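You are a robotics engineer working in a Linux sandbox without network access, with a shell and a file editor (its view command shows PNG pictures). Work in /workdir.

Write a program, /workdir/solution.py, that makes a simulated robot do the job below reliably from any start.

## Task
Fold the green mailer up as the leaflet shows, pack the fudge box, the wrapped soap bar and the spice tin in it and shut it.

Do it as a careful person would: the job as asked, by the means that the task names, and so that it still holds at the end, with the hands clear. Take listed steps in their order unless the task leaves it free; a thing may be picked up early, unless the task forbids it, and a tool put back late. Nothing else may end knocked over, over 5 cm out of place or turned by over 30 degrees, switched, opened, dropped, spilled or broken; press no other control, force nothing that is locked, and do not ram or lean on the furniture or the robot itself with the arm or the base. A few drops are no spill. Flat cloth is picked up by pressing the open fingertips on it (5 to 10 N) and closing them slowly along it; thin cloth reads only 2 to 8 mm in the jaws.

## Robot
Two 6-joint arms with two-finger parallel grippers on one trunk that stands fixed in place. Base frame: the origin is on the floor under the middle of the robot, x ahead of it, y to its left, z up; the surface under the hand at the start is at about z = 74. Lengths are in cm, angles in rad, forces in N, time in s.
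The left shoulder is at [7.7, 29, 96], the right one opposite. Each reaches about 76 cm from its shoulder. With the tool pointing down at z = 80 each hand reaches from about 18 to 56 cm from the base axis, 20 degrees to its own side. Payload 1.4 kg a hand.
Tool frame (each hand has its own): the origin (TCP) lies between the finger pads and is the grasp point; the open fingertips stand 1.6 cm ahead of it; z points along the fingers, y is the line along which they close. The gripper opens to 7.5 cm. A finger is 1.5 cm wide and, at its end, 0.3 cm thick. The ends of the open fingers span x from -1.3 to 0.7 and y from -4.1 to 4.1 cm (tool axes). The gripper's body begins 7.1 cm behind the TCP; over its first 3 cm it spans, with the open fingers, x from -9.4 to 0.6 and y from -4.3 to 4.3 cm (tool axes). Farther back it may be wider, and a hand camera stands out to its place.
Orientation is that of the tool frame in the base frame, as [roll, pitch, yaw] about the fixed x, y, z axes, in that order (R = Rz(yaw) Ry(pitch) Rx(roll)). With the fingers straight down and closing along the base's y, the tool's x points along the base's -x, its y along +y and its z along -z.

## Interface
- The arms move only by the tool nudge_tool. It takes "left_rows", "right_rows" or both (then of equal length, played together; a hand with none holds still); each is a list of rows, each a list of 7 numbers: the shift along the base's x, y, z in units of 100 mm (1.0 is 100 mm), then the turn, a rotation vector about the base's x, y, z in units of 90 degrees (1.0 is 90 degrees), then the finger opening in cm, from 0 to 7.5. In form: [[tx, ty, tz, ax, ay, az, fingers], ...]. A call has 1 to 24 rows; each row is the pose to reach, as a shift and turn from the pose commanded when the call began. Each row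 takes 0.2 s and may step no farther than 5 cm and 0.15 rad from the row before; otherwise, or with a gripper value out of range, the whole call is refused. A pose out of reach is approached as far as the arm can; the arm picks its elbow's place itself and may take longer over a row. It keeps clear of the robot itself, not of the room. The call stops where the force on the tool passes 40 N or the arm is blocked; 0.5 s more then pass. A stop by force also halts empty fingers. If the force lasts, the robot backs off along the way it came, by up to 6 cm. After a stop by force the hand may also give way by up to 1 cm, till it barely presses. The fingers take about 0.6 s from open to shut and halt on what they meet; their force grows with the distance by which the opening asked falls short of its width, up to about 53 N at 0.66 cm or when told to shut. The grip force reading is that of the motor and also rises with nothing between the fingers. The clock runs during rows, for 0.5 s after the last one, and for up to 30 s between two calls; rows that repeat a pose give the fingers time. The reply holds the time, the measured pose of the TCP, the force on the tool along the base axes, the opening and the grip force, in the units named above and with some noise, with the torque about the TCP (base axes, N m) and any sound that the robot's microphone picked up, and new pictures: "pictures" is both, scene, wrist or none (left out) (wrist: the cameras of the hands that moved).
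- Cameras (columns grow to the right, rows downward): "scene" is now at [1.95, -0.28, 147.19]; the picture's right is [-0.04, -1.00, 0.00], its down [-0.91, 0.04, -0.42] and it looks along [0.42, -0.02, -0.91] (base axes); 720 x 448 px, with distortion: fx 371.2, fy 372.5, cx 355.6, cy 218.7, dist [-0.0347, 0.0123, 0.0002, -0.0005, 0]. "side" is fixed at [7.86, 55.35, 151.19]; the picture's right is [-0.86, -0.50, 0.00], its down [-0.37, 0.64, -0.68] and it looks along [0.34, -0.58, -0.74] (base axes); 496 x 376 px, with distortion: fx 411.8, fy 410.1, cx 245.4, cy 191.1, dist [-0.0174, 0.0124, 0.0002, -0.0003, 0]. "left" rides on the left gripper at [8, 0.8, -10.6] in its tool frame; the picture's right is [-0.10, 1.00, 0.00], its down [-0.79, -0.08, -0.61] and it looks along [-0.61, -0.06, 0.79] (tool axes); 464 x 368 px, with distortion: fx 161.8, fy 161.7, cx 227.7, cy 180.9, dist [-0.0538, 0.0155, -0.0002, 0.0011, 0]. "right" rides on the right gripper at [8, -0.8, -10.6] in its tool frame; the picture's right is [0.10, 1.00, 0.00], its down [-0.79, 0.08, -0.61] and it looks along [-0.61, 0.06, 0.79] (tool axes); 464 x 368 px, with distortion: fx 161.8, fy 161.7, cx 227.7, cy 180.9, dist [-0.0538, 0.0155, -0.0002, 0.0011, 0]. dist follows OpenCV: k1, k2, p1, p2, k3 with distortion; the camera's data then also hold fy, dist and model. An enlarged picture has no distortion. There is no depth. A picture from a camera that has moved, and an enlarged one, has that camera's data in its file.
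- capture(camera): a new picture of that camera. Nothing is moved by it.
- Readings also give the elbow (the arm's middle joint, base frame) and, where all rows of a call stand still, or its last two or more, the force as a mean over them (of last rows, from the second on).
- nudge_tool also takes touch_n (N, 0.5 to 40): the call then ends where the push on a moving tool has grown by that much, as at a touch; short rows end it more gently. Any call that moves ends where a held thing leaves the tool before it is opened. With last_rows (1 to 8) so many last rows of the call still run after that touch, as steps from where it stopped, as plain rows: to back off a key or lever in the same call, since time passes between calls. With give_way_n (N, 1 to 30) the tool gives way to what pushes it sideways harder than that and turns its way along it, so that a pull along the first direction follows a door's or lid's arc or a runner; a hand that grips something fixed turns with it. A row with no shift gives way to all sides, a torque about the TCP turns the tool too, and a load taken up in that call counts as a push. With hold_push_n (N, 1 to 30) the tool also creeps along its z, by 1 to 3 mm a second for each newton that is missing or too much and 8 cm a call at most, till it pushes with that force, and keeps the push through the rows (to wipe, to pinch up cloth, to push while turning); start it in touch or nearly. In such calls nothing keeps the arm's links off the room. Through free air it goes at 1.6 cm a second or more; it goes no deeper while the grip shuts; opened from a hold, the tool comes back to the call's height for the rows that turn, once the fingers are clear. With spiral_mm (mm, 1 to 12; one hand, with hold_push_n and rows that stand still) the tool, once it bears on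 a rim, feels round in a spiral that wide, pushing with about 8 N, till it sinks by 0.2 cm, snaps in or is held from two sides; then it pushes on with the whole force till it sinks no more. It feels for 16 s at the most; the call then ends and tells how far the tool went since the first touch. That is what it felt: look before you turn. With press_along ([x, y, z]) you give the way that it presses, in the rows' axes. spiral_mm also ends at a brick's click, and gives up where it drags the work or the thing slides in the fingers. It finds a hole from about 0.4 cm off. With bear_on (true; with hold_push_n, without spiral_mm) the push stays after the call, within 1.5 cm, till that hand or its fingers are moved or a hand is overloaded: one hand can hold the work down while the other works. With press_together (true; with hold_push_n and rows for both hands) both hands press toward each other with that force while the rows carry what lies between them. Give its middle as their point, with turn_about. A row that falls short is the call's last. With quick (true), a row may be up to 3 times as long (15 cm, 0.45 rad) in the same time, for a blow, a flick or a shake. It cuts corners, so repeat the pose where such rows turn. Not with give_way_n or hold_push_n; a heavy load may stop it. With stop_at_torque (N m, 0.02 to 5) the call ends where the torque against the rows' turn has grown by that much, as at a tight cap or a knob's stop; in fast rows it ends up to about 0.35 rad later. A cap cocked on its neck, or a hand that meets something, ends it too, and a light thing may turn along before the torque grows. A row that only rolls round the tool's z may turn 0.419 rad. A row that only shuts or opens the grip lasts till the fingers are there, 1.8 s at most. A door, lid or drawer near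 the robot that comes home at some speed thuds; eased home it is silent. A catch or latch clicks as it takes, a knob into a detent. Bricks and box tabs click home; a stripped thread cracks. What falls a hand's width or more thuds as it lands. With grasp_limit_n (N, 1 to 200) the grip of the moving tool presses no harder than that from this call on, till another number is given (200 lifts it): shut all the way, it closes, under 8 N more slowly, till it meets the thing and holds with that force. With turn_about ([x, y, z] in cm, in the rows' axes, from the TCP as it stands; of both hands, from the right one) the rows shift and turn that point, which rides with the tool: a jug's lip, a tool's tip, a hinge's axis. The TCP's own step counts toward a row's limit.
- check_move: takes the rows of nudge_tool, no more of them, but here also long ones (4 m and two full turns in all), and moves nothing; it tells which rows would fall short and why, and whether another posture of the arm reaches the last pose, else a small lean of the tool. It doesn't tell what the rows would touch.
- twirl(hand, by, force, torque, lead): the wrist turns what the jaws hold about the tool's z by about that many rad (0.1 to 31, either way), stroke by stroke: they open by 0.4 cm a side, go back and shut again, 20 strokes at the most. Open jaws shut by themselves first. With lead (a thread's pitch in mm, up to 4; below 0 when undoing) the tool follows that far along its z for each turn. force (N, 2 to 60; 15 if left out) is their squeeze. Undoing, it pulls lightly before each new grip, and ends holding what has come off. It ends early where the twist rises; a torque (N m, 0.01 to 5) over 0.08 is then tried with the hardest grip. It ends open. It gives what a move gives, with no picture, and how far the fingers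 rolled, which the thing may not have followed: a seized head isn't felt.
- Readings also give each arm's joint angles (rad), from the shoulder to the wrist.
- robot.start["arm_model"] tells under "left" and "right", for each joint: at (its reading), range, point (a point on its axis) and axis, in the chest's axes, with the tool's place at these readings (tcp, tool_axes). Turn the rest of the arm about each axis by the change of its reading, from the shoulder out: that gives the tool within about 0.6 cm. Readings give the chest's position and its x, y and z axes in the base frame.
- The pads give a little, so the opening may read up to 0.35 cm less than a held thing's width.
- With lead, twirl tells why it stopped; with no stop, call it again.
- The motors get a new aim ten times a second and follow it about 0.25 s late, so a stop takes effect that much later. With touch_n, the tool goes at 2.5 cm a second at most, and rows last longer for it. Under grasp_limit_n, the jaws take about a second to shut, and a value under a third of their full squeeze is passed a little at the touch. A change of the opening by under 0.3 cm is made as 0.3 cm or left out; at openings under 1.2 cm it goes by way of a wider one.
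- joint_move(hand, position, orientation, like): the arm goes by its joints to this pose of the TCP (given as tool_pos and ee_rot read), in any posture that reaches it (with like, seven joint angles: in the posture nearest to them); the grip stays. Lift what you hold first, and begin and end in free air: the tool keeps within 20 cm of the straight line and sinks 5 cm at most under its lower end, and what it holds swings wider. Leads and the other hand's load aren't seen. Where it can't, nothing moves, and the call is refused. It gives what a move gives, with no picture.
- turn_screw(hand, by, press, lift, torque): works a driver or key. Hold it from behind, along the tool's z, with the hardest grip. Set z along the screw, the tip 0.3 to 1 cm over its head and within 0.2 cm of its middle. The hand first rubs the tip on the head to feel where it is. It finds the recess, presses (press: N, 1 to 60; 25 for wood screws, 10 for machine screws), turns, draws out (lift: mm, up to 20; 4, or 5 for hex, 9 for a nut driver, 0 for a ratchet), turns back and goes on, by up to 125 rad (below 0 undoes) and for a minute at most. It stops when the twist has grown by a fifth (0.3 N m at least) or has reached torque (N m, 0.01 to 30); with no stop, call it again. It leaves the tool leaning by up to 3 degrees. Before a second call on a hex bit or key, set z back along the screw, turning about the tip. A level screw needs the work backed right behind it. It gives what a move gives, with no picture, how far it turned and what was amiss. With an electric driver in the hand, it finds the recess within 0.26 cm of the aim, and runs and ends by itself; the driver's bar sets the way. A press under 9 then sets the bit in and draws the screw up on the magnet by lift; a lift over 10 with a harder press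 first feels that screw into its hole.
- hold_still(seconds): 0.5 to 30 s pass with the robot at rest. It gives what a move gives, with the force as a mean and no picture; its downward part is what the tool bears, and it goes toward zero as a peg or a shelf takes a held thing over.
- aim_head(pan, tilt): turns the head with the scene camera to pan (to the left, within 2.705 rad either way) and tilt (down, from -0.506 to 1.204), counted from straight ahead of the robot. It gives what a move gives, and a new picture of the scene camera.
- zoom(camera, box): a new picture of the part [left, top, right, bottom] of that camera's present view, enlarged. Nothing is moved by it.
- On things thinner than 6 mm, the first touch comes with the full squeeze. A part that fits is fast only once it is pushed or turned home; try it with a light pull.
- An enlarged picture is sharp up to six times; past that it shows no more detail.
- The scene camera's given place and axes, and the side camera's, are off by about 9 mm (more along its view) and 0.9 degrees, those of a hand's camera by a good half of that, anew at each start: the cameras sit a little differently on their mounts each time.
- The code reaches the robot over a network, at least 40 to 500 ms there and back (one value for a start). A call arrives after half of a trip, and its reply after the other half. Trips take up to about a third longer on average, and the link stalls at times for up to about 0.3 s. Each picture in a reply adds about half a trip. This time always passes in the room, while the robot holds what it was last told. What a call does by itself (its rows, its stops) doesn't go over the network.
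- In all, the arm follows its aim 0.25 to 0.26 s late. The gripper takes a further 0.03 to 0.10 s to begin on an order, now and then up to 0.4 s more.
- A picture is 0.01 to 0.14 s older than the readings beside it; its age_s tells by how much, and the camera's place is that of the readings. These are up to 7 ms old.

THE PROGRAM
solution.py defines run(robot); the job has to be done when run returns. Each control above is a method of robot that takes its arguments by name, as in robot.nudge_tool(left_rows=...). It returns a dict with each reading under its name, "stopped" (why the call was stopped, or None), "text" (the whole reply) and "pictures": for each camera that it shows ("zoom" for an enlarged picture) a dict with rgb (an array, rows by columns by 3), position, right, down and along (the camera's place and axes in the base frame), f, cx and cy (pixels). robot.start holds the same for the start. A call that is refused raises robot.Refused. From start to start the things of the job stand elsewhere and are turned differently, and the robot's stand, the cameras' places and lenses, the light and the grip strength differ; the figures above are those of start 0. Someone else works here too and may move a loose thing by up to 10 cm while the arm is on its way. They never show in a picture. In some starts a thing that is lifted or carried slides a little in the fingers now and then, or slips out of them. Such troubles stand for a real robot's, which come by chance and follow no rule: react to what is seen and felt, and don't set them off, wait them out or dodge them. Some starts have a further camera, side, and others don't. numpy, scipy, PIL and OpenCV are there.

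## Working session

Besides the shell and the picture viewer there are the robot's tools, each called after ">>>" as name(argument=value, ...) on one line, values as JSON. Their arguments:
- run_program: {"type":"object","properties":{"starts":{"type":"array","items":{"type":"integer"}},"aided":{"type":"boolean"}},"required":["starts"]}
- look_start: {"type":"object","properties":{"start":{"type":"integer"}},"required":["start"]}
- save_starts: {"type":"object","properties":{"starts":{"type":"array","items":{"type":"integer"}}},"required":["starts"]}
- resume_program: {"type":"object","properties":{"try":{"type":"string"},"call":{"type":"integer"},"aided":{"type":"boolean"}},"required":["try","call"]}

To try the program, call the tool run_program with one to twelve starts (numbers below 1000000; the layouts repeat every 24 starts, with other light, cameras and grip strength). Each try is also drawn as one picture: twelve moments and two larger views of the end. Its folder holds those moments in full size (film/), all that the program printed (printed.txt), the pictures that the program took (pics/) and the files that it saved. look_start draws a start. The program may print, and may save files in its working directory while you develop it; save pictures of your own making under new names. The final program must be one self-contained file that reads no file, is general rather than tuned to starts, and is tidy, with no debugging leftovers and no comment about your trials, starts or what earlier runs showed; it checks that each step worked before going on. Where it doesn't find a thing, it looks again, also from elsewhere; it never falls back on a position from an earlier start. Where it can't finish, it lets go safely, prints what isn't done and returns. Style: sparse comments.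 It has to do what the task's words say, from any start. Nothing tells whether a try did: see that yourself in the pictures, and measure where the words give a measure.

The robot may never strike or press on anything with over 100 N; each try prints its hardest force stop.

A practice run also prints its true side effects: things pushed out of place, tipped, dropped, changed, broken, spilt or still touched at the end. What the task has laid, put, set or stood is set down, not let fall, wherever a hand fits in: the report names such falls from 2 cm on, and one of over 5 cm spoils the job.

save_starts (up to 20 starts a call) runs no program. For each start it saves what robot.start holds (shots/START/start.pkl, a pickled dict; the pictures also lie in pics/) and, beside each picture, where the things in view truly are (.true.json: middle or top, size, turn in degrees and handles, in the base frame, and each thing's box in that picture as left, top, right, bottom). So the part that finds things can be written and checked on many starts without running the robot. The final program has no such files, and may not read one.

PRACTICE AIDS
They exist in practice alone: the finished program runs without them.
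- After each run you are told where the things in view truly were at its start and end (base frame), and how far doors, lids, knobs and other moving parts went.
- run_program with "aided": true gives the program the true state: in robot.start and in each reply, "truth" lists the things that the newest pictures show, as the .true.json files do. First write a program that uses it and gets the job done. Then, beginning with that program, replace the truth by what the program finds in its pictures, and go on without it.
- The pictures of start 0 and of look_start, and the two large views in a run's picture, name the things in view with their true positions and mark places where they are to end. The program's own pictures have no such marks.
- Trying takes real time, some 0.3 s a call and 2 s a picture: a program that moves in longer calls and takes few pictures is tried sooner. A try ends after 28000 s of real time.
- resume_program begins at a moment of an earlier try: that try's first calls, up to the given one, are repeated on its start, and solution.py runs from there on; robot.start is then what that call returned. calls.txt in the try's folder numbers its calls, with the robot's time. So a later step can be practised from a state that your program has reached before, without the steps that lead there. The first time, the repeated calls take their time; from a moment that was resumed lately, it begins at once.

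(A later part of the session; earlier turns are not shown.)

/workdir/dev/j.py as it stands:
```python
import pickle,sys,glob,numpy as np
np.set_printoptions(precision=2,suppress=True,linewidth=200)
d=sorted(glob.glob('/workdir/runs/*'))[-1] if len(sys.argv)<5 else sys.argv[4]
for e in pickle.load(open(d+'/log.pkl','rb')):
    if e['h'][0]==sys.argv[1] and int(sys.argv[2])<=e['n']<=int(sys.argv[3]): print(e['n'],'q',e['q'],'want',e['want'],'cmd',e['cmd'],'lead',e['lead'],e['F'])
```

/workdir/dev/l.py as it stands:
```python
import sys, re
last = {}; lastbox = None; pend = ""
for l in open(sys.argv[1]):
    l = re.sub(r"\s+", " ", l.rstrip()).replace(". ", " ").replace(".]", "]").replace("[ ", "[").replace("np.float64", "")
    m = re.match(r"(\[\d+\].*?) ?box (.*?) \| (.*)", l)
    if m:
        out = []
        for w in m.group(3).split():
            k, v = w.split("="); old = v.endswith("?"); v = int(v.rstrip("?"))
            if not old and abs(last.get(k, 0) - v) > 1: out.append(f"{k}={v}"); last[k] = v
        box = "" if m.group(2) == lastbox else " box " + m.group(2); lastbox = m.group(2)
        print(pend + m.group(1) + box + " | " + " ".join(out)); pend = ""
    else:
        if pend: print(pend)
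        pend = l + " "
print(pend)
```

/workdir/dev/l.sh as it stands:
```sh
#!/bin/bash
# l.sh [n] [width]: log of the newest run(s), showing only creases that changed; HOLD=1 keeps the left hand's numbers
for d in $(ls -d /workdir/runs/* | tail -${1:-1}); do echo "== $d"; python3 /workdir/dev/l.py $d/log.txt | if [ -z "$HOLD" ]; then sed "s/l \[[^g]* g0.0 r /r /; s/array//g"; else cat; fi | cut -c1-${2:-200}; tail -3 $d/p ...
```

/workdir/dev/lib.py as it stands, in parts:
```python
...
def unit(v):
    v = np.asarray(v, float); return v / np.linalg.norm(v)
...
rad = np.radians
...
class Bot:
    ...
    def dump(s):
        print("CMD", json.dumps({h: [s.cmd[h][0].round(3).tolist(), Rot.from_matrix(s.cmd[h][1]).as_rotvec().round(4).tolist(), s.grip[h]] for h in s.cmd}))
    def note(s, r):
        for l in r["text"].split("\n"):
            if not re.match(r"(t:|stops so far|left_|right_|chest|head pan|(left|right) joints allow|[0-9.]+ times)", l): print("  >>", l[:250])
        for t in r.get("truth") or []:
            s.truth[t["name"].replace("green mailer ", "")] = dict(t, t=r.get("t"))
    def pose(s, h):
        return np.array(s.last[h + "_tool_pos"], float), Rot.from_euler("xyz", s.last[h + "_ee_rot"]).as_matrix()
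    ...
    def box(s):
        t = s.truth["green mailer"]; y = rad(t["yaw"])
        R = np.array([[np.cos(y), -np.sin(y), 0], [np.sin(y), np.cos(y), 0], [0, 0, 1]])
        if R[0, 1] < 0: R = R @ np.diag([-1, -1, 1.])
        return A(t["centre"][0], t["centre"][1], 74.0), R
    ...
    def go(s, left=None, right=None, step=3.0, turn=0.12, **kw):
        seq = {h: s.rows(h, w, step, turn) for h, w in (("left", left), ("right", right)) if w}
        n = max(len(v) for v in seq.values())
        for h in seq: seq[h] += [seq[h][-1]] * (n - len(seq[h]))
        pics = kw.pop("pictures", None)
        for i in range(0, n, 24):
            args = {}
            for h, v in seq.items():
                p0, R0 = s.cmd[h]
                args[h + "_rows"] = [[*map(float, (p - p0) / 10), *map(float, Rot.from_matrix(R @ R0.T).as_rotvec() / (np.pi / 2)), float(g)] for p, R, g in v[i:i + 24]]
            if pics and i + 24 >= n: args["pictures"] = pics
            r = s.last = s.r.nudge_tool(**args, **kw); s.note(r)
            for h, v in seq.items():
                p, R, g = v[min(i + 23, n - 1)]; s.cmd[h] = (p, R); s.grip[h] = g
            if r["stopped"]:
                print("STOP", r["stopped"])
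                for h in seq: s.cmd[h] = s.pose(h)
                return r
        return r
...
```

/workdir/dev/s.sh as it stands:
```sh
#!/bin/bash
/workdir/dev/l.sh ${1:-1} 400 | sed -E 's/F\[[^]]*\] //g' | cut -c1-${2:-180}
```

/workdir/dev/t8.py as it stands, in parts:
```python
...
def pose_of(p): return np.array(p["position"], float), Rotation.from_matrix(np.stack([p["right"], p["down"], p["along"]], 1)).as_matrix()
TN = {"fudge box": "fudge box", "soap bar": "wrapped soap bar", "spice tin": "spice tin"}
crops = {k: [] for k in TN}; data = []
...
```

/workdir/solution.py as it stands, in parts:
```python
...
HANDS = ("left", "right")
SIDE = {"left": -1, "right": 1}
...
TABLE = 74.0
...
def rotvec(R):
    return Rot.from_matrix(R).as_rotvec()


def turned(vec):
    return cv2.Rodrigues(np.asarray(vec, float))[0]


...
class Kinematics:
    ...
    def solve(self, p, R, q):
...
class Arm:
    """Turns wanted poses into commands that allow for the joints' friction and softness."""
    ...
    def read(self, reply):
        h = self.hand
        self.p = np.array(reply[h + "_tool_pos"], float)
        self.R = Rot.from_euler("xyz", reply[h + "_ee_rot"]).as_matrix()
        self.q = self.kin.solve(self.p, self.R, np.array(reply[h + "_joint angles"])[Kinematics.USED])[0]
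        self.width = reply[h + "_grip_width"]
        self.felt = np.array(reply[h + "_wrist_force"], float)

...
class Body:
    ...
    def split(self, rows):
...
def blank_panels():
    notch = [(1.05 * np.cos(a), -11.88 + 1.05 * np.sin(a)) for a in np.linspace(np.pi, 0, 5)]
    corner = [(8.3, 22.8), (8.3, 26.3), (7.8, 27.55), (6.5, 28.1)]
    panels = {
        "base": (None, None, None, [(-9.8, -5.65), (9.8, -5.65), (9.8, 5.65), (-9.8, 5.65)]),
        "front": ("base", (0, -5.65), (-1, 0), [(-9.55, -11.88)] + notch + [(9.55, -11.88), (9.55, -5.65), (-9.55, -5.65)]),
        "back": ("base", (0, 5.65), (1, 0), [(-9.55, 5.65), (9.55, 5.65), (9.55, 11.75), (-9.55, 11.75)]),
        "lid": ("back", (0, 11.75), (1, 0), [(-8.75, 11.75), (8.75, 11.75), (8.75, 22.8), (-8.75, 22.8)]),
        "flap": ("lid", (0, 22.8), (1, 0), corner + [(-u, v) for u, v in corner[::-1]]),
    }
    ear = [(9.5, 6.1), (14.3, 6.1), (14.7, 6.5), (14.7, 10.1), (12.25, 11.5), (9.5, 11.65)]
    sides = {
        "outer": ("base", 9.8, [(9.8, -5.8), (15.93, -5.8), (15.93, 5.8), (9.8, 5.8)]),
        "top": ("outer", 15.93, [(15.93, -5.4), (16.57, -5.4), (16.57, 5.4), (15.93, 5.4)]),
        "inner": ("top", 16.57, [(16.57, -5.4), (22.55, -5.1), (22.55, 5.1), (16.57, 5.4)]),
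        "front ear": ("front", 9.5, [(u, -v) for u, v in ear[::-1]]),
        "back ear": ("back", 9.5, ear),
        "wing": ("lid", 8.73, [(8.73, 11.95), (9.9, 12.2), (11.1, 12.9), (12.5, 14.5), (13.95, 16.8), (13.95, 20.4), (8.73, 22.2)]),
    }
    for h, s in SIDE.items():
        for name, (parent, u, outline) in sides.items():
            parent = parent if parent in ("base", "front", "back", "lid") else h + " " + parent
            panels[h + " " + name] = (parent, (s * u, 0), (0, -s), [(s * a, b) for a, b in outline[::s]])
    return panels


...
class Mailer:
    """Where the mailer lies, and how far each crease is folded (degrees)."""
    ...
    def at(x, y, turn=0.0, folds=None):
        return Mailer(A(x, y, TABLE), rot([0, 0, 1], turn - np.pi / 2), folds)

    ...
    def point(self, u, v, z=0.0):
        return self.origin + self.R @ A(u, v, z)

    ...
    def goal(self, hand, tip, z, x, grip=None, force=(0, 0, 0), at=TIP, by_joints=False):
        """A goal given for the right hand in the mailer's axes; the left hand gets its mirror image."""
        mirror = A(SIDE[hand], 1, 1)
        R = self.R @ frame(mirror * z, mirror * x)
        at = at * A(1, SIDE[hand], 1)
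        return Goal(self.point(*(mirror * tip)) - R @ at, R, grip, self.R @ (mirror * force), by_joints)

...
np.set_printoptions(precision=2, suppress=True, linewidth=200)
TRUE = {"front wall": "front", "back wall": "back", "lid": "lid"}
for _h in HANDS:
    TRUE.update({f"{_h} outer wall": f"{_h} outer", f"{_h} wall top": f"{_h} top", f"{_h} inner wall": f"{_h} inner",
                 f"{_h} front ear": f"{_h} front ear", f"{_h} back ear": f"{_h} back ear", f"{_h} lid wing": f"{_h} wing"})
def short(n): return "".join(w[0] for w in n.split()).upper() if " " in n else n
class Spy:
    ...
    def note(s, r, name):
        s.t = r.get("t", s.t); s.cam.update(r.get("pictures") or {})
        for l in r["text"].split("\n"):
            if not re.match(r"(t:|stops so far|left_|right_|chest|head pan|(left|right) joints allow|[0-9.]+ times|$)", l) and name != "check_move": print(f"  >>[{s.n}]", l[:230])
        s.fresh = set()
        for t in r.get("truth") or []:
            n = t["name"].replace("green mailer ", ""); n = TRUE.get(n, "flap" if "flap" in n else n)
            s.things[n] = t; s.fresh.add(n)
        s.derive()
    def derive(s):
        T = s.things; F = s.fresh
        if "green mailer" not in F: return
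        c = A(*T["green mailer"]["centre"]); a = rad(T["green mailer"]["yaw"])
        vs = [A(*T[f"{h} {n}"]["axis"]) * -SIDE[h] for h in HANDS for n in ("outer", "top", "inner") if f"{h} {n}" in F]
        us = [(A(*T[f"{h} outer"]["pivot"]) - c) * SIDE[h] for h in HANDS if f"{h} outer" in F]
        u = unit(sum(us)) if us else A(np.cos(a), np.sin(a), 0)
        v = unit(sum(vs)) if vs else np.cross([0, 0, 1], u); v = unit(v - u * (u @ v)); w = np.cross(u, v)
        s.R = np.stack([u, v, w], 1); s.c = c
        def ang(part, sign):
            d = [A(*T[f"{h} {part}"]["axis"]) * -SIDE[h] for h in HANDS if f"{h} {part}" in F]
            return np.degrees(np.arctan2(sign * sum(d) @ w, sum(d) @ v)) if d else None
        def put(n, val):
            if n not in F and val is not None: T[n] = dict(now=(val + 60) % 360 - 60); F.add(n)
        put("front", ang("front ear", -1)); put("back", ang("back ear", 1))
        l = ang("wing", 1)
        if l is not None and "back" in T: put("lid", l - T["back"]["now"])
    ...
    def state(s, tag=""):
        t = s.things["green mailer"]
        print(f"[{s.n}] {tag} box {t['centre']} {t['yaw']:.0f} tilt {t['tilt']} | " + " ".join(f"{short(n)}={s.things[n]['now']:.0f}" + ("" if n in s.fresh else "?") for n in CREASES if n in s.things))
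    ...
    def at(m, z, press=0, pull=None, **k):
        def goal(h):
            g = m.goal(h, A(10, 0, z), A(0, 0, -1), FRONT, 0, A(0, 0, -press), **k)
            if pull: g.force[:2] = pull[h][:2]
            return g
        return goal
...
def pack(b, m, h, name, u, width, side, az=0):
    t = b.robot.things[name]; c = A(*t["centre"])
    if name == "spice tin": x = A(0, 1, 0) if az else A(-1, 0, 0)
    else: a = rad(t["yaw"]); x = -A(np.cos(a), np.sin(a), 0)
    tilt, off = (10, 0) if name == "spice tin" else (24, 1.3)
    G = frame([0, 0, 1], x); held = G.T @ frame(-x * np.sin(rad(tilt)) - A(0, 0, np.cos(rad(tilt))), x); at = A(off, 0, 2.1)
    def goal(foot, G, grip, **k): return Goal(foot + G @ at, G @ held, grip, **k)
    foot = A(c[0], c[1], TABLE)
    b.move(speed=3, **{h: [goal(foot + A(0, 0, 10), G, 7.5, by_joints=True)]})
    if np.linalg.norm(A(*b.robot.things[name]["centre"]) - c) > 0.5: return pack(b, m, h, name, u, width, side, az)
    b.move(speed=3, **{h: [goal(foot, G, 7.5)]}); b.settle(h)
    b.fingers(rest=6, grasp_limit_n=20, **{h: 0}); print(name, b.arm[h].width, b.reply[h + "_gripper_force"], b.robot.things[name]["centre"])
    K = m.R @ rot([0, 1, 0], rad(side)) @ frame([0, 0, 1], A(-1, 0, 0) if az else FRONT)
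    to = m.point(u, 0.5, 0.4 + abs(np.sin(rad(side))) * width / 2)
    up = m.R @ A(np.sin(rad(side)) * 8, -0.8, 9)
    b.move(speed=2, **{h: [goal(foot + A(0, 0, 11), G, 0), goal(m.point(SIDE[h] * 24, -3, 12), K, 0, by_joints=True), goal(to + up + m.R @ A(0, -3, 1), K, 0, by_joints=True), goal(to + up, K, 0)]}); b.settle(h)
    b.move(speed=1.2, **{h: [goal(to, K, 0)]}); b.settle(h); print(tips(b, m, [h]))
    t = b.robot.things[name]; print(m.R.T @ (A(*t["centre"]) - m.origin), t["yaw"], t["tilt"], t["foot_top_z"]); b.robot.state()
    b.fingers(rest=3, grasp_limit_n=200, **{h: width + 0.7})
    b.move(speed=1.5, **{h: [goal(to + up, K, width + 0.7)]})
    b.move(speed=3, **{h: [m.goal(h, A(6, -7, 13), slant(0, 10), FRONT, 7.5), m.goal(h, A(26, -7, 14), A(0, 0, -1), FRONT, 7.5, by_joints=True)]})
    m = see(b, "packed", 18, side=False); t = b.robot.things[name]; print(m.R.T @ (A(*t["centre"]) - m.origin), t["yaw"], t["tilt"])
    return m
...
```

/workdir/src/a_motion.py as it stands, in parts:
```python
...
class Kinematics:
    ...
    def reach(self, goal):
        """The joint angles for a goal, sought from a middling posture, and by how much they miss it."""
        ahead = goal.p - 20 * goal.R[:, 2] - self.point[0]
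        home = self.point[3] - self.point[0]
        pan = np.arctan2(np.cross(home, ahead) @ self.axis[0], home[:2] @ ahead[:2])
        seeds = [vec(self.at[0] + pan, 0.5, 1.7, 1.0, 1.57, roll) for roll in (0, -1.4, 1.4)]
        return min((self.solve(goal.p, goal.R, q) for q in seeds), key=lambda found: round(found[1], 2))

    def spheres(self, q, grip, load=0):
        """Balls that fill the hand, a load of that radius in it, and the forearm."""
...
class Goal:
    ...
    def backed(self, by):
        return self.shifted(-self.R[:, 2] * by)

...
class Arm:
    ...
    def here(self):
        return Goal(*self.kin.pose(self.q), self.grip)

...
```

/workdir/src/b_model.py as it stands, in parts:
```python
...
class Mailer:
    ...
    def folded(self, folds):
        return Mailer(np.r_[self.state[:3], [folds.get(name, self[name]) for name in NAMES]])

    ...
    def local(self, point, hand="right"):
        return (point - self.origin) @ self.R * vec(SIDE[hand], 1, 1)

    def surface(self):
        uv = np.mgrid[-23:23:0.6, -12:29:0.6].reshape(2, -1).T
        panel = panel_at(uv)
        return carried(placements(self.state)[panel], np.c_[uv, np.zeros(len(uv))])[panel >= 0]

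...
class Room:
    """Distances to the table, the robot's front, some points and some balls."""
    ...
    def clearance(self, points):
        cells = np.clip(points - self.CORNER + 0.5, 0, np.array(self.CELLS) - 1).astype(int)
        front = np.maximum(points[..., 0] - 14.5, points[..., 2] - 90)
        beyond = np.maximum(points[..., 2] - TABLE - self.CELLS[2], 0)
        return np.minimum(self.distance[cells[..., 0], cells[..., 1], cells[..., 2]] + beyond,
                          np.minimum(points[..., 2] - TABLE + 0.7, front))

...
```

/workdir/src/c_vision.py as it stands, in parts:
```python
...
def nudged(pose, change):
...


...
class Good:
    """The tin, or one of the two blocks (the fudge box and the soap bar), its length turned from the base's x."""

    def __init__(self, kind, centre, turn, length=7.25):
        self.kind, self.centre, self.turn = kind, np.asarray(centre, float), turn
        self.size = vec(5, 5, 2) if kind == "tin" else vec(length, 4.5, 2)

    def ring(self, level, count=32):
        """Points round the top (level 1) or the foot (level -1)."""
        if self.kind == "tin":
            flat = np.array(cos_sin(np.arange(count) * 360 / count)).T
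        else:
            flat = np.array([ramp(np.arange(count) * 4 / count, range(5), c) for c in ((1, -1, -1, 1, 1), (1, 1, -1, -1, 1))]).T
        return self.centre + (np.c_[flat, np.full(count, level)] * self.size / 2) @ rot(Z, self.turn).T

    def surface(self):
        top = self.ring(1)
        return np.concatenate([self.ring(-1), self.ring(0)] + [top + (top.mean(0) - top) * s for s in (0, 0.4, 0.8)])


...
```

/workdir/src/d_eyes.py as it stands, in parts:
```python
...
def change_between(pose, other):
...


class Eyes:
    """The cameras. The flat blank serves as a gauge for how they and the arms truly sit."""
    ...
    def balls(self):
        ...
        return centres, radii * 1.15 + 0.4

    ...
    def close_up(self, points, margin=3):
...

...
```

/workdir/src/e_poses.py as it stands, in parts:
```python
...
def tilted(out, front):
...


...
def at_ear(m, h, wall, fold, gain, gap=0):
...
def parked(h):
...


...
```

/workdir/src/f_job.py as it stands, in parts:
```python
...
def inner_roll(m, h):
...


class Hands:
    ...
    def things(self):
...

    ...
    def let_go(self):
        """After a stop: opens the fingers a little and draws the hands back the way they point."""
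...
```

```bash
        found = [good for good in self.goods if good.kind == kind]
        if not found:
            return
        good = min(found, key=lambda good: good.centre[0])
        h, m = "left" if good.centre[1] > 0 else "right", self.m
        self.goods.remove(good)
        foot, width = good.centre * (X + Y) + TABLE * Z, good.size[1]
        axes = [rot(Z, good.turn + turn) for turn in range(0, 360, 30 if kind == "tin" else 180)]
        taking = [round_good(kind, foot, R, 7.5) for R in axes]
        taking = taking[np.argmin(self.awkwardness(h, taking))]
        self.go({h: taking.raised(7)}, grasp_limit_n=20)
        self.one(h, [taking], 2)
        self.body.settle(h)
        if norm(self.body.arm[h].shortfall) > 0.7 or not self.in_jaws(h, good):
            raise Stopped("the good isn't between the fingers")
        self.body.fingers({h: 0}, 6)
        if abs(self.body.arm[h].width - width + 0.1) > 0.45:
            raise Stopped("the good isn't gripped right")
        tip = -12 * np.sign(u)
        axes = m.R @ rot(Y, tip) @ frame(Z, OUTWARD * SIDE[h] if kind == "tin" else FRONT)
        place = vec(u, 0 if kind == "tin" else 0.4, 0.4 + abs(np.sin(rad(tip))) * width / 2)
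        laying = round_good(kind, m.point(place), axes, 0)
        above = laying.shifted(m.R @ vec(8 * np.sin(rad(tip)), -0.8, 8.5))
        self.one(h, [taking.opened(0).raised(6)], 2, carrying=True)
        self.go({h: above}, 4.2, carrying=True)
        self.body.settle(h)
        self.one(h, [laying], 1.2, carrying=True)
        self.body.settle(h)
        self.body.fingers({h: width + 0.7}, grasp_limit_n=200)
        self.one(h, [above.opened(width + 0.7)], 1.5)
        self.unpacked[kind] -= 1
        self.packed.append(kind)

    def in_jaws(self, h, good):
        self.eyes.wrist(h)
        return True

    # ------------------------------------------------------------ the lid

    def shut_lid(self):
        self.goods, wings = [], [h + " wing" for h in HANDS]
        self.achieve("the wings aren't bent", lambda m: min(m[wing] for wing in wings) > 36,
                     self.bend_wings, expected=dict.fromkeys(wings, 50))
        self.achieve("the flap isn't bent", lambda m: m["flap"] > 56, self.bend_flap, "right", expected={"flap": 70})
        self.achieve("the lid isn't lowered", lambda m: lid_tilt(m) > 18 and min(m[wing] for wing in wings) > 74,
                     self.lower_lid, expected={"lid": 29, **dict.fromkeys(wings, 86)})
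        self.achieve("the lid isn't shut", lambda m: lid_tilt(m) > 84, self.tuck_flap, "right",
                     expected={"lid": 90, "flap": 88, **dict.fromkeys(wings, 90)})

    def square_up(self):
        self.bring(ROOM_BOX, max(39, self.edge + 11), max(42, self.edge + 13))
        return self.m

    def bend_wings(self):
        m = self.square_up()

        def wing(h, left, right, grip=0, r=4):
            return round_wing(m, h, max(left if h == "left" else right, m[h + " wing"]), grip, r)

        self.go({h: wing(h, -20, -20, 6, 9) for h in HANDS})
        self.both(wing, [(-20, -20, 6)], 2.5)
        self.body.fingers(dict.fromkeys(HANDS, 0), 5)
        self.both(wing, [(20, 20), (45, 45), (65, 65), (65, 85), (65, 102), (82, 82), (102, 65), (78, 58), (54, 54)], 1.5)
        self.body.fingers(dict.fromkeys(HANDS, 3))
        self.both(wing, [(52, 52, 3, 10)], 2.5)
        self.m = m.folded({h + " wing": 50 for h in HANDS})

    def bend_flap(self, h):
        m = self.square_up()
        start = max(12, lid_tilt(m) + m["flap"])
        self.go({h: at_flap(m, h, start + 16, 6, 8)})
        self.one(h, [at_flap(m, h, start + 8, 6)], 2.5)
        self.one(h, [at_flap(m, h, start, grip) for grip in (2, 0)], 1, 3)
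        self.one(h, [at_flap(m, h, fold, 0, press=5, lid=-fold / 20) for fold in (25, 40, 55, 70, 82) if fold > start or fold > 80], 1.5)
        self.one(h, [at_flap(m, h, fold, grip, s, press, 0, tilt) for fold, grip, s, press, tilt in (
            (82, 2, 2.8, 5, 75), (88, 5, 3.2, 5, 58), (105, 7, 3.4, 6, 45), (122, 7, 3.4, 7, 45), (140, 7, 3.4, 8, 48))], 1.2, 2)
        self.one(h, [at_flap(m, h, fold, 7, s, tilt=45) for fold, s in ((115, 3.4), (85, 3.4), (60, 5), (50, 8))], 2)
        self.m = m.folded({"flap": 70})

    def lower_lid(self):
        """Sweeps both wings in between loosely held jaws and leads the lid forward with them."""
        m = self.square_up()
        start = lid_tilt(m)

        def lid(h, *args):
            return round_lid(m, h, *args)

        def pull(fold):
            up, inner = panel_axes(Z, FRONT, fold)
            return inner * ramp(fold, [0, 55], [0.3, 1.8]) - 1.5 * up

        self.go({h: lid(h, start, 18, 3, 4.5, 8.5) for h in HANDS})
        self.both(lid, [(start, 14, 3, 4.5)], 2.5)
        self.body.settle(*HANDS)
        self.both(lid, [(start, 11.5, 3, 4.5), (start, 8.7, 2.9, 4.3), (start, 7, 2.6, 3.6), (start, 5.9, 1.95, 2.1)], 1, 1)
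        self.both(lid, [(fold, 5.9, 1.95, 2.1, 6.8, pull(fold)) for fold in (12, 25, 40, 52, 60) if fold > start or fold > 55], 1.5, 2)
        self.both(lid, [(50, 5.9, 2.1, 2.3), (38, 6.5, 2.6, 3.8)], 1, 1)
        self.both(lid, [(38, 11, 2.4, 3.8), (35, 18, 2.2, 3.8)], 1.3)
        self.m = m.folded({"lid": 29, **{h + " wing": 86 for h in HANDS}})

    def tuck_flap(self, h):
        """Pinches the flap under over the lid's corner, lowers it behind the front wall and presses the lid home."""
        m = self.m
        lid = max(lid_tilt(m), 30)
        self.approach({h: over_corner(m, h, lid_tilt(m), m["flap"], 4, 5, 4, least_tilt=15)}, 5)
        for fold, *args in ((lid + 8, 85, 4.1, 5, 1.5, 1, 8), (lid + 12, 104, 4.2, 5, 0.7, 1.5), (46, 118, 4.2, 5, 0, 1.5),
                            (50, 128, 4.1, 5, 0, 2), (60, 128, 3.9, 5.5, 0, 3), (71, 124, 3.6, 6, 0, 4)):
            self.one(h, [over_corner(m, h, max(min(fold, 71), lid), *args)], 1, 1)
        for args in ((73, 6.3, 4, 8, 5.3), (76, 6.5, 5, 3), (86, 7, 7), (93, 7, 12, -3)):
            self.one(h, [on_lid(m, h, *args)], 1, 2)
        self.one(h, [on_lid(m, h, 90, 6.5), on_lid(m, h, 90, 6.5).raised(8)], 2)
        self.m = m.folded({"lid": 90, "flap": 88})


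def run(robot):
    job = Job(robot)
    try:
        job.run()
    except (Stuck, Stopped) as why:
        print(f"Not finished: {why}")
        job.let_go()
    else:
        print("The mailer is folded, packed and shut.")
E
```

```text
(no output)
```

```bash
cd /workdir; mkdir -p dev/old; mv dev/exp*.py dev/t[1-5].py dev/fitk.py dev/lib.py dev/j.py dev/l.py dev/l.sh dev/s.sh dev/mk.sh dev/old/ 
cat > dev/harness.py <<'E'

# ================================================================ DEV HARNESS
import pickle, builtins, time, traceback, os
np.set_printoptions(precision=1, suppress=True, linewidth=200)
def log(*a):
    with open("log.txt", "a") as f: builtins.print(*a, file=f)
def print(*a): log("PRINT", *a); builtins.print(*[str(x)[:160] for x in a])
TRUE = {"front wall": "front", "back wall": "back", "lid": "lid"}
for _h in HANDS:
    TRUE.update({f"{_h} outer wall": f"{_h} outer", f"{_h} wall top": f"{_h} top", f"{_h} inner wall": f"{_h} inner",
                 f"{_h} front ear": f"{_h} front ear", f"{_h} back ear": f"{_h} back ear", f"{_h} lid wing": f"{_h} wing"})
GOODS = {"fudge box": "block", "wrapped soap bar": "block", "spice tin": "tin"}
def short(n): return "".join(w[0] for w in n.split()).upper() if " " in n else n
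class Spy:
    def __init__(s, robot):
        s.robot = robot; s.start = robot.start; s.Refused = robot.Refused; s.things = {}; s.n = 0; s.t = 0; s.fresh = set(); s.shown = {}; s.job = None; s.G = None; s.pic = None
        s.note(robot.start, "start")
    def note(s, r, name):
        s.t = r.get("t", s.t)
        for p in (r.get("pictures") or {}).values(): s.pic = p
        for l in r["text"].split("\n"):
            if not re.match(r"(t:|stops so far|left_|right_|chest|head pan|(left|right) joints allow|[0-9.]+ times|$)", l): log(f"  >>[{s.n}]", l[:230])
        s.fresh = set()
        for t in r.get("truth") or []:
            n = t["name"].replace("green mailer ", ""); n = TRUE.get(n, "flap" if "flap" in n else n)
            s.things[n] = t; s.fresh.add(n)
    def derive(s):
        T, F = s.things, s.fresh
        if "green mailer" not in F: return
        c = vec(*T["green mailer"]["centre"]); a = rad(T["green mailer"]["yaw"]); u0 = vec(np.cos(a), np.sin(a), 0)
        vs = [vec(*T[f"{h} {n}"]["axis"]) * -SIDE[h] for h in HANDS for n in ("outer", "top", "inner") if f"{h} {n}" in F]
        us = [(vec(*T[f"{h} outer"]["pivot"]) - c) * SIDE[h] for h in HANDS if f"{h} outer" in F]
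        u = unit(sum(us)) if us else u0
        if u0 @ u < 0: u0 = -u0
        if len(us) < 2: u = u0
        u = unit(u + u0)
        tilt = T["green mailer"]["tilt"]
        v = unit(sum(vs)) if vs else np.cross(Z, u) * np.cos(rad(tilt)) - Z * np.sin(rad(tilt)); v = unit(v - u * (u @ v)); w = np.cross(u, v)
        rock = -np.degrees(np.arcsin(v[2])); o = c + v * 5.65 - np.cross(Z, u) * 5.65
        s.pose = vec(o[0], o[1], (np.degrees(np.arctan2(u[1], u[0])) + 180) % 180 - 90)
        def ang(part, sign):
            d = [vec(*T[f"{h} {part}"]["axis"]) * -SIDE[h] for h in HANDS if f"{h} {part}" in F]
            return np.degrees(np.arctan2(sign * sum(d) @ w, sum(d) @ v)) if d else None
        def put(n, val):
            if n not in F and val is not None: T[n] = dict(now=(val + 60) % 360 - 60); F.add(n)
        put("base", rock if abs(rock) > 1.5 else 0); put("front", ang("front ear", -1)); put("back", ang("back ear", 1))
        l = ang("wing", 1)
        if l is not None and "back" in T: put("lid", l - T["back"]["now"])
    def mapped(s, p, turn=0):
        if s.G is None: return vec(*p), turn
        a, b = s.G; q = b.point(a.local(vec(*p))); return q, turn + b.turn - a.turn
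    def truth(s, m):
        s.derive()
        if not hasattr(s, "pose"): return m
        p, turn = s.mapped((*s.pose[:2], TABLE), s.pose[2])
        return m.folded({n: s.things[n]["now"] for n in NAMES if n in s.fresh}).at(p[0], p[1], turn)
    def changes(s):
        s.derive(); out = []
        if "green mailer" in s.fresh:
            p, turn = s.mapped((*s.pose[:2], TABLE), s.pose[2]); p = vec(p[0], p[1], turn / 4)
            if norm(p - s.shown.get("box", 0)) > 0.35: s.shown["box"] = p; out.append(f"box({p[0]:.1f},{p[1]:.1f},{turn:.0f})")
        for n in NAMES:
            if n in s.fresh and abs(s.things[n]["now"] - s.shown.get(n, 0)) > 2.5: s.shown[n] = s.things[n]["now"]; out.append(f"{short(n)}={s.shown[n]:.0f}")
        for n in GOODS:
            if n in s.fresh and norm(vec(*s.things[n]["centre"]) - s.shown.get(n, 0)) > 0.6:
                s.shown[n] = vec(*s.things[n]["centre"]); out.append(f"{n.split()[-2]}{s.job.m.local(s.mapped(s.shown[n])[0]) if s.job and s.job.m else s.shown[n]}t{s.things[n]['tilt']}")
        return " ".join(out)
    def __getattr__(s, name):
        f = getattr(s.robot, name)
        def call(*a, **k):
            r = f(*a, **k); s.n += 1; s.note(r, name); return r
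        return call

_play = Body.play
def logged_play(b, rows, **k):
    try: _play(b, rows, **k)
    finally:
        s = b.robot; m = s.job.m
        if rows and m:
            out = []
            for h in rows:
                a = b.arm[h]
                if norm(a.here.p - parked(h).p) > 4: out.append(f"{h[0]}{m.local(a.point(), h)} d{(m.local(m.origin + a.shortfall, h))} g{a.width:.1f}")
            ch = s.changes()
            if out or ch: log(f" [{s.n}]", *out, "|", ch)
Body.play = logged_play

_mailer, _goods, _gauge, _wrist = Eyes.mailer, Eyes.goods, Eyes.gauge_arms, Eyes.wrist
STORE = []
def store(kind, view, pic, **k):
    if MOCK: return
    ok, png = cv2.imencode(".png", pic["rgb"])
    with open("views.pkl", "ab") as f: pickle.dump(dict(kind=kind, pic={**pic, "rgb": png}, pose=view.pose, **k), f)
def dev_mailer(e, expected, changed):
    s = e.robot
    if MOCK: return expected
    fresh = set()
    if s.things and SPY_ZOOMS:
        for sgn in (-1, 1):
            e.close_up(expected.point(vec((sgn * 11, -7, 0), (sgn * 22, 14, 14))), 2); fresh |= s.fresh
    view = e.close_up(expected.surface(), 5); pic = s.pic; s.fresh |= fresh
    true = s.truth(expected) if s.things else None
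    store("mailer", view, pic, balls=e.balls(), n=s.n, expected=expected.state, changed=list(changed), true=true and true.state, fresh=[n for n in NAMES if n in s.fresh], step=s.step, goods={n: (s.mapped(s.things[n]["centre"], s.things[n]["yaw"])) for n in GOODS if n in s.things})
    m = true
    if not USE_TRUTH:
        t0 = time.process_time(); m = follow(view, expected, changed)
        if true: log(f"   err{(m.state - true.state)[:3]}", *[f"{short(n)}:{m[n]:.0f}/{true[n]:.0f}" for n in NAMES if n in s.fresh and abs(m[n] - true[n]) > 5 and n[-3:] not in ("top", "ner")], *[f"{h[0]}roll:{inner_roll(m, h):.0f}/{inner_roll(true, h):.0f}" for h in HANDS if abs(inner_roll(m, h) - inner_roll(true, h)) > 7], f"{time.process_time() - t0:.1f}s")
    log(f"LOOK[{s.n}] ({m.x:.1f},{m.y:.1f},{m.turn:.0f})", *[f"{short(n)}={m[n]:.0f}" + ("?" if USE_TRUTH and n not in s.fresh else "") for n in NAMES if abs(m[n]) > 2]); s.changes()
    return m
Eyes.mailer = dev_mailer
def true_goods(s, kind):
    return [Good(kind, *s.mapped(s.things[n]["centre"], s.things[n]["yaw"]), s.things[n]["size"][0]) for n, k in GOODS.items() if k == kind and n in s.things]
def dev_goods(e, kind, count, allowed, floor=0.0):
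    s = e.robot
    found = [] if MOCK else _goods(e, kind, count, allowed, floor); true = true_goods(s, kind)
    for g in found:
        t = min(true, key=lambda t: norm(t.centre - g.centre)) if true else g
        log(f"   {kind} {g.centre} turn {g.turn:.0f} contrast {g.contrast:.2f} err {g.centre - t.centre} {(g.turn - t.turn + 90) % 180 - 90 if kind != 'tin' else 0:.0f}")
    if MOCK or GOODS_TRUTH: return [g for g in true if allowed[tuple(np.round((g.centre[:2] - GRID[0, 0]) / CELL).astype(int))]][:count]
    return found
Eyes.goods = dev_goods
def dev_gauge(e, blank, sights):
    s = e.robot
    new = blank if MOCK else _gauge(e, blank, sights)
    if s.things:
        if not MOCK: e.close_up(new.surface(), 5)
        true = s.truth(new); s.G = (true, new)
        log("gauge", {h: len(v) for h, v in sights.items()}, "frame error", new.state[:3] - true.state[:3], "head", e.fix * vec(1, 1, 1, 57, 57, 57))
    for h, arm in e.body.arm.items():
        if not MOCK: log("  ", h, "residuals", np.round([norm(change_between(pose, nudged(arm.kin.pose(q), e.mount[h]))[:3] * 1) * 10 for q, pose, w in [(q, (p[0] + new.origin - blank.origin, p[1]), w) for q, p, w in sights[h]]], 1), "mm; offsets", np.degrees(arm.nominal.at - arm.kin.at))
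    return new
Eyes.gauge_arms = dev_gauge
def dev_wrist(e, h):
    view = _wrist(e, h); s = e.robot
    if s.job.m: store("wrist", view, s.pic, balls=e.balls(), n=s.n, hand=h, step=s.step, tool=e.body.arm[h].kin.pose(e.body.arm[h].q), goods={n: (s.mapped(s.things[n]["centre"], s.things[n]["yaw"])) for n in GOODS if n in s.fresh})
    return view
Eyes.wrist = dev_wrist

class Done(Exception): pass
_achieve, _size_up = Job.achieve, Job.size_up
def save(job, k):
    s = job.body.robot; job.body.robot = job.eyes.robot = None
    if not MOCK: pickle.dump(dict(job={**vars(job), "body": {**vars(job.body), "arm": {h: {**vars(a), "kin": vars(a.kin), "nominal": vars(a.nominal)} for h, a in job.body.arm.items()}}, "eyes": {k: v for k, v in vars(job.eyes).items() if k not in ("body", "wide")}, "m": job.m.state, "goods": [vars(g) for g in job.goods]}, start={k: ({c: {**p, "rgb": None} for c, p in v.items()} if k == "pictures" else v) for k, v in s.start.items()}, n=s.n, things=s.things, G=s.G and [m.state for m in s.G], wide={**vars(job.eyes.wide), "image": None, "hidden": None}), open(f"ck{k}.pkl", "wb"))
    job.body.robot = job.eyes.robot = s
def dev_achieve(job, what, done, step, *args, **k):
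    s = job.body.robot; s.k = getattr(s, "k", 0) + 1 if "k" in vars(s) else 1
    if RESUME and s.k < RESUME[1]: return
    if s.k > LAST: raise Done()
    def logged(*a):
        s.step = step.__name__; save(job, s.k) if not os.path.exists(f"ck{s.k}.pkl") else save(job, f"{s.k}_{s.n}")
        log(f"== {s.k} {step.__name__} {a} call {s.n} t {s.t:.0f}"); s.tried.append(f"{s.k}"); return step(*a)
    logged.__name__ = step.__name__
    return _achieve(job, what, done, logged, *args, **k)
Job.achieve = dev_achieve
def dev_size_up(job):
    if not RESUME:
        _size_up(job); log("edge", job.edge, "clutter", len(job.clutter))
Job.size_up = dev_size_up
def bare(cls, d):
    o = object.__new__(cls); vars(o).update(d); return o
def run(robot):
    s = Spy(robot); s.step = "size_up"; s.tried = []
    if RESUME:
        ck = pickle.load(open(f"/workdir/runs/{RESUME[0]}/ck{RESUME[2] if len(RESUME) > 2 else RESUME[1]}.pkl", "rb")); s.start, s.n = ck["start"], ck["n"]; s.things = ck["things"] | s.things; s.G = ck["G"] and [Mailer(g) for g in ck["G"]]
    job = s.job = Job(s)
    if RESUME:
        d = ck["job"]; vars(job).update({k: v for k, v in d.items() if k not in ("body", "eyes")}); job.m = Mailer(d["m"]); job.goods = [bare(Good, g) for g in d["goods"]]
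        for h, a in d["body"]["arm"].items(): vars(job.body.arm[h]).update({**a, "kin": bare(Kinematics, a["kin"]), "nominal": bare(Kinematics, a["nominal"])})
        vars(job.eyes).update({**d["eyes"], "robot": s, "wide": bare(View, ck["wide"])})
    try: job.run(); print("FINISHED")
    except Done: print("until here")
    except (Stuck, Stopped) as why: print("NOT FINISHED", why); job.let_go()
    except Exception: log(traceback.format_exc()); print("CRASH", traceback.format_exc()[-150:])
    print("steps", " ".join(s.tried), f"t {s.t:.0f}")
E
cat > dev/mk.sh <<'E'
#!/bin/bash
# mk.sh "python settings": builds the dev solution.py;  mk.sh final: builds the clean one
cd /workdir
if [ "$1" = final ]; then cat src/*.py > solution.py; else
( cat src/*.py; echo "MOCK, USE_TRUTH, GOODS_TRUTH, SPY_ZOOMS, RESUME, LAST = False, False, False, True, None, 99"; echo "$1"; cat dev/harness.py ) > solution.py; fi
python3 -m py_compile solution.py
E
chmod +x dev/mk.sh
cat > dev/mock.py <<'E'
"""Kinematic dry run: python3 dev/mock.py layouts... ; prints reach, keep-out and clearance troubles."""
import sys, glob, json, pickle, os, time
src = "".join(open(f).read() for f in sorted(glob.glob("/workdir/src/*.py")))
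exec(src + "\nMOCK, USE_TRUTH, GOODS_TRUTH, SPY_ZOOMS, RESUME, LAST = True, True, True, False, None, 99\n" + open("/workdir/dev/harness.py").read())
os.chdir("/tmp")
class Mock:
    Refused = KeyError
    def __init__(s, n):
        s.start = pickle.load(open(f"/workdir/shots/{n}/start.pkl", "rb")); T = {}
        for f in sorted(glob.glob(f"/workdir/shots/{n}/pics/*.true.json")):
            d = json.load(open(f))
            for t in (d if isinstance(d, list) else d.get("things", d)): T.setdefault(t["name"], t)
        s.start["truth"] = list(T.values()); s.arm = {h: Arm(h, s.start) for h in HANDS}; s.t = 0; s.bad = {}
    def flag(s, what, value):
        key = (s.spy.k if "k" in vars(s.spy) else 0, s.spy.step, what); s.bad[key] = max(s.bad.get(key, -99), value)
    def nudge_tool(s, left_rows=None, right_rows=None, **k):
        rows = {h: r for h, r in (("left", left_rows), ("right", right_rows)) if r}; base = {h: s.arm[h].sent for h in rows}; job = s.spy.job
        assert len({len(r) for r in rows.values()}) == 1
        free = job.m and sys._getframe(5).f_code.co_name == "go"
        room = Room(np.r_[job.things(), job.m.surface()] if free else job.clutter) if job.m else None
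        for i in range(len(next(iter(rows.values())))):
            for h, r in rows.items():
                a, r = s.arm[h], r[i]; p, R = base[h][0] + vec(*r[:3]) * 10, turned(vec(*r[3:6]) * np.pi / 2) @ base[h][1]
                assert norm(p - a.sent[0]) < 5 and norm(rotvec(R @ a.sent[1].T)) < 0.15 and 0 <= r[6] <= 7.5
                a.sent = p, R; a.q, miss = a.kin.solve(p, R, a.q); a.width = r[6]
                if miss > 1.5: s.flag(h + " cmd miss", miss)
                cam = p + R @ vec(8, 0, -11.7)
                if cam[0] < 19 and cam[2] < 93: s.flag(h + " keepout", 19 - cam[0])
                if room:
                    c, rr = a.kin.spheres(a.q, a.width); keep = slice(None) if free else c[:, 2] > 79; gap = (room.clearance(c) - rr)[keep].min()
                    if gap < 0.3: s.flag(h + (" route" if free else " clutter/body"), -gap)
            (c1, r1), (c2, r2) = (a.kin.spheres(a.q, a.width) for a in s.arm.values())
            gap = (norm(c1[:, None] - c2, axis=-1) - r1[:, None] - r2).min()
            if gap < 5: s.flag("arms gap", -gap)
            s.t += 0.2
        s.t += 0.9; out = dict(stopped=None, text="heard: click" if s.spy.step == "roll_side" else "", t=s.t)
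        for h, a in s.arm.items():
            b = job.body.arm[h]; p, R = b.nominal.pose(b.want)
            w = a.width if a.width > 0.3 else 4.6 if s.spy.step == "pack" else 0.2
            out.update({h + "_tool_pos": p, h + "_ee_rot": Rotation.from_matrix(R).as_euler("xyz"), h + "_joint angles": np.insert(b.want, 2, 0), h + "_grip_width": w})
        return out
    def aim_head(s, **k): return dict(text="", pictures=s.start["pictures"])
    capture = aim_head
_path = Arm.path
def path(a, goal, speed):
    out = _path(a, goal, speed); p, R = a.kin.pose(out[-1, :6]); miss = norm(np.r_[p - goal.p, 20 * rotvec(R @ goal.R.T)])
    if miss > 0.3: R0.flag(a.hand + " IK miss", miss)
    return out
Arm.path = path
Eyes.gauge_head = lambda e, blank: blank
Eyes.sight = lambda e, h, blank: []
Eyes.wrist = lambda e, h: None
Job.in_jaws = lambda *a: True
_spy = Spy.__init__
def spy(s, robot): _spy(s, robot); robot.spy = s; s.keep = set(s.fresh)
Spy.__init__ = spy
def truth(s, m): s.fresh = set(s.keep); s.derive(); s.fresh = set(); return m.at(*s.pose)
Spy.truth = truth
log = lambda *a: None
if os.environ.get("V"): log = builtins.print
for n in map(int, sys.argv[1:]):
    R0 = Mock(n); t0 = time.time(); builtins.print("layout", n); run(R0)
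    for (k, step, what), v in R0.bad.items(): builtins.print(f"   {k} {step}: {what} {v:.1f}")
    builtins.print(f"   cpu {time.time() - t0:.0f}")
E
V=1 python3 dev/mock.py 7 2>&1 | grep -v "^ \[" | cut -c1-200 | tail -70
```

```text
== 6 fold_ears ('right',) call 104 t 255
== 7 fold_ears ('left',) call 137 t 334
== 9 lift_side ('left',) call 160 t 395
== 11 lift_side ('right',) call 170 t 425
== 13 roll_side ('right',) call 180 t 456
  >>[181] heard: click
  >>[182] heard: click
  >>[183] heard: click
  >>[184] heard: click
  >>[185] heard: click
  >>[186] heard: click
  >>[187] heard: click
  >>[188] heard: click
  >>[189] heard: click
  >>[190] heard: click
  >>[191] heard: click
  >>[192] heard: click
  >>[193] heard: click
  >>[194] heard: click
  >>[195] heard: click
  >>[196] heard: click
  >>[197] heard: click
  >>[198] heard: click
  >>[199] heard: click
  >>[200] heard: click
  >>[201] heard: click
  >>[202] heard: click
  >>[203] heard: click
  >>[204] heard: click
  >>[205] heard: click
  >>[206] heard: click
  >>[207] heard: click
  >>[208] heard: click
  >>[209] heard: click
  >>[210] heard: click
  >>[211] heard: click
== 15 roll_side ('left',) call 211 t 524
  >>[212] heard: click
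  >>[213] heard: click
  >>[214] heard: click
  >>[215] heard: click
  >>[216] heard: click
  >>[217] heard: click
  >>[218] heard: click
  >>[219] heard: click
  >>[220] heard: click
  >>[221] heard: click
  >>[222] heard: click
  >>[223] heard: click
  >>[224] heard: click
  >>[225] heard: click
== 16 pack ('block', 5.4) call 225 t 558
== 17 pack ('block', -5.4) call 236 t 586
== 18 pack ('tin', 0) call 247 t 613
== 19 bend_wings () call 258 t 640
== 20 bend_flap ('right',) call 266 t 667
== 21 lower_lid () call 273 t 691
== 22 tuck_flap ('right',) call 280 t 713
PRINT FINISHED
FINISHED
PRINT steps 1 2 3 4 5 6 7 9 11 13 15 16 17 18 19 20 21 22 t 741
steps 1 2 3 4 5 6 7 9 11 13 15 16 17 18 19 20 21 22 t 741
   3 fold_front: arms gap -4.4
   4 raise_back: arms gap -4.3
   6 fold_ears: left keepout 0.3
   6 fold_ears: right keepout 0.3
   6 fold_ears: right IK miss 6.1
   7 fold_ears: left IK miss 6.0
   18 pack: left route -0.1
   cpu 16
```

```bash
cd /workdir; cat > dev/t10.py <<'E'
import pickle, glob
exec("".join(open(f).read() for f in sorted(glob.glob("/workdir/src/*.py"))))
np.set_printoptions(precision=2, suppress=True, linewidth=200)
S = pickle.load(open('shots/7/start.pkl', 'rb')); a = Arm("right", S); l = Arm("left", S)
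for x in (37.5, 41):
  m = Mailer([x, 0, 0]).folded({"front": 82, "back": 82, "right inner": 40})
  hq = l.kin.reach(m.goal("left", (6.5, .3, .3), *tilted(0, 31), 0))[0]; hc, hr = l.kin.spheres(hq, 0)
  for wall in ("back", "front"):
    for f in (-20, 0, 20, 45, 70, 90, 115, 135, 160):
        g = at_ear(m, "right", wall, f, 1); q, miss = a.kin.reach(g); q2, miss2 = a.kin.reach(g.backed(8)); c, r = a.kin.spheres(q, 0)
        mm = m.folded({f"right {wall} ear": f}); P = mm.surface(); D = norm(c[:, None] - P, axis=-1) - r[:, None]; D = D[c[:, 2] > g.p[2] + 1.5]
        print(x, wall, f, q, round(miss, 1), round(miss2, 1), "cam", (g.p + g.R @ vec(8, 0, -11.7)), "arms", round((norm(c[:, None] - hc, axis=-1) - r[:, None] - hr).min(), 1), "card", round(D.min(), 1), m.local(P[D.min(0).argmin()]))
E
python3 dev/t10.py
```

```text
37.5 back -20 [ 0.1   1.19  1.08  1.1   0.63 -0.42] 0.0 0.6 cam [ 40.55 -25.68  83.2 ] arms 17.5 card 1.3 [14.48  7.99  3.81]
37.5 back 0 [ 0.09  1.14  1.18  1.06  0.63 -0.43] 0.0 0.0 cam [ 39.44 -26.09  83.36] arms 17.5 card 1.5 [14.8   6.2   4.06]
37.5 back 20 [ 0.1   1.09  1.28  1.    0.63 -0.42] 0.0 0.0 cam [ 38.21 -25.81  83.5 ] arms 16.8 card 1.8 [13.92  4.69  4.88]
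37.5 back 45 [ 0.12  0.64  2.22 -0.27  0.86  0.59] 0.0 0.0 cam [ 30.   -18.62  84.36] arms 15.7 card 1.2 [21.19  1.2   4.03]
37.5 back 70 [ 0.31  0.49  2.53 -0.65  1.37  1.2 ] 0.0 0.0 cam [ 27.99 -10.18  85.4 ] arms 9.8 card 1.1 [11.11  1.91  5.27]
37.5 back 90 [ 0.44  0.44  2.55 -0.64  1.62  1.18] 0.0 0.0 cam [27.07 -7.68 84.1 ] arms 7.9 card 1.4 [9.5  1.63 5.31]
37.5 back 115 [ 0.55  0.44  2.49 -0.55  1.77  1.03] 0.0 0.0 cam [26.32 -6.5  82.53] arms 7.5 card 1.6 [8.02 3.23 5.69]
37.5 back 135 [ 0.61  0.46  2.42 -0.47  1.86  0.96] 0.0 0.0 cam [26.38 -5.47 81.72] arms 6.0 card 1.5 [7.87 4.84 6.07]
37.5 back 160 [ 0.65  0.51  2.32 -0.4   1.92  0.9 ] 0.0 0.0 cam [27.36 -4.45 81.02] arms 3.9 card 0.9 [7.34 5.67 5.95]
37.5 front -20 [0.47 0.28 2.47 0.19 1.55 1.52] 0.0 0.0 cam [23.52 -7.09 89.2 ] arms 9.7 card 0.8 [11.66 -7.23  5.73]
37.5 front 0 [0.4  0.29 2.46 0.16 1.48 1.45] 0.0 0.0 cam [24.58 -8.32 89.64] arms 9.7 card 0.8 [13.   -6.37  5.25]
37.5 front 20 [0.36 0.32 2.44 0.13 1.42 1.41] 0.0 0.0 cam [25.63 -8.87 89.96] arms 9.4 card 0.8 [12.79 -5.18  5.42]
37.5 front 45 [0.34 0.37 2.37 0.12 1.35 1.15] 0.0 0.0 cam [ 24.99 -10.35  89.55] arms 11.2 card 1.0 [11.97 -3.92  5.59]
37.5 front 70 [0.36 0.41 2.29 0.11 1.29 0.76] 0.0 0.0 cam [ 24.11 -12.96  88.35] arms 11.4 card 1.2 [10.29 -4.31  6.14]
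37.5 front 90 [0.39 0.43 2.27 0.09 1.25 0.49] 0.0 0.0 cam [ 23.98 -14.98  87.15] arms 10.7 card 1.3 [ 9.5  -1.63  5.31]
37.5 front 115 [0.42 0.47 2.2  0.14 1.25 0.51] 0.0 0.0 cam [ 24.48 -13.8   87.34] arms 9.6 card 1.1 [ 8.53 -4.39  6.13]
37.5 front 135 [0.45 0.49 2.17 0.16 1.24 0.53] 0.0 0.0 cam [ 24.52 -12.74  87.44] arms 8.6 card 0.7 [ 7.87 -4.84  6.07]
37.5 front 160 [0.49 0.51 2.16 0.18 1.24 0.56] 0.0 0.0 cam [ 23.84 -11.7   87.46] arms 7.4 card 0.2 [ 7.34 -5.67  5.95]
41 back -20 [ 0.09  1.41  0.62  1.35  0.63 -0.43] 0.0 11.3 cam [ 44.05 -25.68  83.2 ] arms 17.5 card 1.3 [14.48  7.99  3.81]
41 back 0 [ 0.08  1.32  0.8   1.27  0.63 -0.44] 0.0 7.0 cam [ 42.94 -26.09  83.36] arms 17.5 card 1.5 [14.8   6.2   4.06]
41 back 20 [ 0.09  1.24  0.96  1.18  0.63 -0.43] 0.0 4.6 cam [ 41.71 -25.81  83.5 ] arms 16.8 card 1.8 [13.92  4.69  4.88]
41 back 45 [ 0.11  0.71  2.05 -0.17  0.86  0.58] 0.0 0.0 cam [ 33.5  -18.62  84.36] arms 15.7 card 1.2 [21.19  1.2   4.03]
41 back 70 [ 0.27  0.55  2.39 -0.56  1.35  1.17] 0.0 0.0 cam [ 31.49 -10.18  85.4 ] arms 9.8 card 1.1 [11.11  1.91  5.27]
41 back 90 [ 0.39  0.51  2.41 -0.56  1.58  1.15] 0.0 0.0 cam [30.57 -7.68 84.1 ] arms 7.9 card 1.4 [9.5  1.63 5.31]
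41 back 115 [ 0.49  0.5   2.36 -0.49  1.73  0.99] 0.0 0.0 cam [29.82 -6.5  82.53] arms 7.5 card 1.6 [8.02 3.23 5.69]
41 back 135 [ 0.55  0.52  2.29 -0.43  1.82  0.92] 0.0 0.0 cam [29.88 -5.47 81.72] arms 6.0 card 1.5 [7.87 4.84 6.07]
41 back 160 [ 0.59  0.57  2.19 -0.36  1.88  0.85] 0.0 0.0 cam [30.86 -4.45 81.02] arms 4.1 card 0.9 [7.34 5.67 5.95]
41 front -20 [0.41 0.36 2.34 0.24 1.54 1.46] 0.0 0.0 cam [27.02 -7.09 89.2 ] arms 10.0 card 0.8 [11.66 -7.23  5.73]
41 front 0 [0.35 0.38 2.32 0.22 1.47 1.41] 0.0 0.0 cam [28.08 -8.32 89.64] arms 10.0 card 0.8 [13.   -6.37  5.25]
41 front 20 [0.32 0.41 2.29 0.19 1.41 1.37] 0.0 0.0 cam [29.13 -8.87 89.96] arms 9.6 card 0.8 [12.79 -5.18  5.42]
41 front 45 [0.31 0.46 2.22 0.19 1.34 1.11] 0.0 0.0 cam [ 28.49 -10.35  89.55] arms 11.4 card 1.0 [11.97 -3.92  5.59]
41 front 70 [0.32 0.5  2.14 0.19 1.28 0.73] 0.0 0.0 cam [ 27.61 -12.96  88.35] arms 11.7 card 1.2 [10.29 -4.31  6.14]
41 front 90 [0.35 0.52 2.11 0.17 1.24 0.45] 0.0 0.0 cam [ 27.48 -14.98  87.15] arms 10.9 card 1.3 [ 9.5  -1.63  5.31]
41 front 115 [0.38 0.56 2.05 0.22 1.23 0.47] 0.0 0.0 cam [ 27.98 -13.8   87.34] arms 9.8 card 1.1 [ 8.53 -4.39  6.13]
41 front 135 [0.41 0.58 2.01 0.25 1.23 0.49] 0.0 0.0 cam [ 28.02 -12.74  87.44] arms 8.6 card 0.7 [ 7.87 -4.84  6.07]
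41 front 160 [0.44 0.6  2.   0.26 1.22 0.51] 0.0 0.0 cam [ 27.34 -11.7   87.46] arms 7.4 card 0.2 [ 7.34 -5.67  5.95]
```

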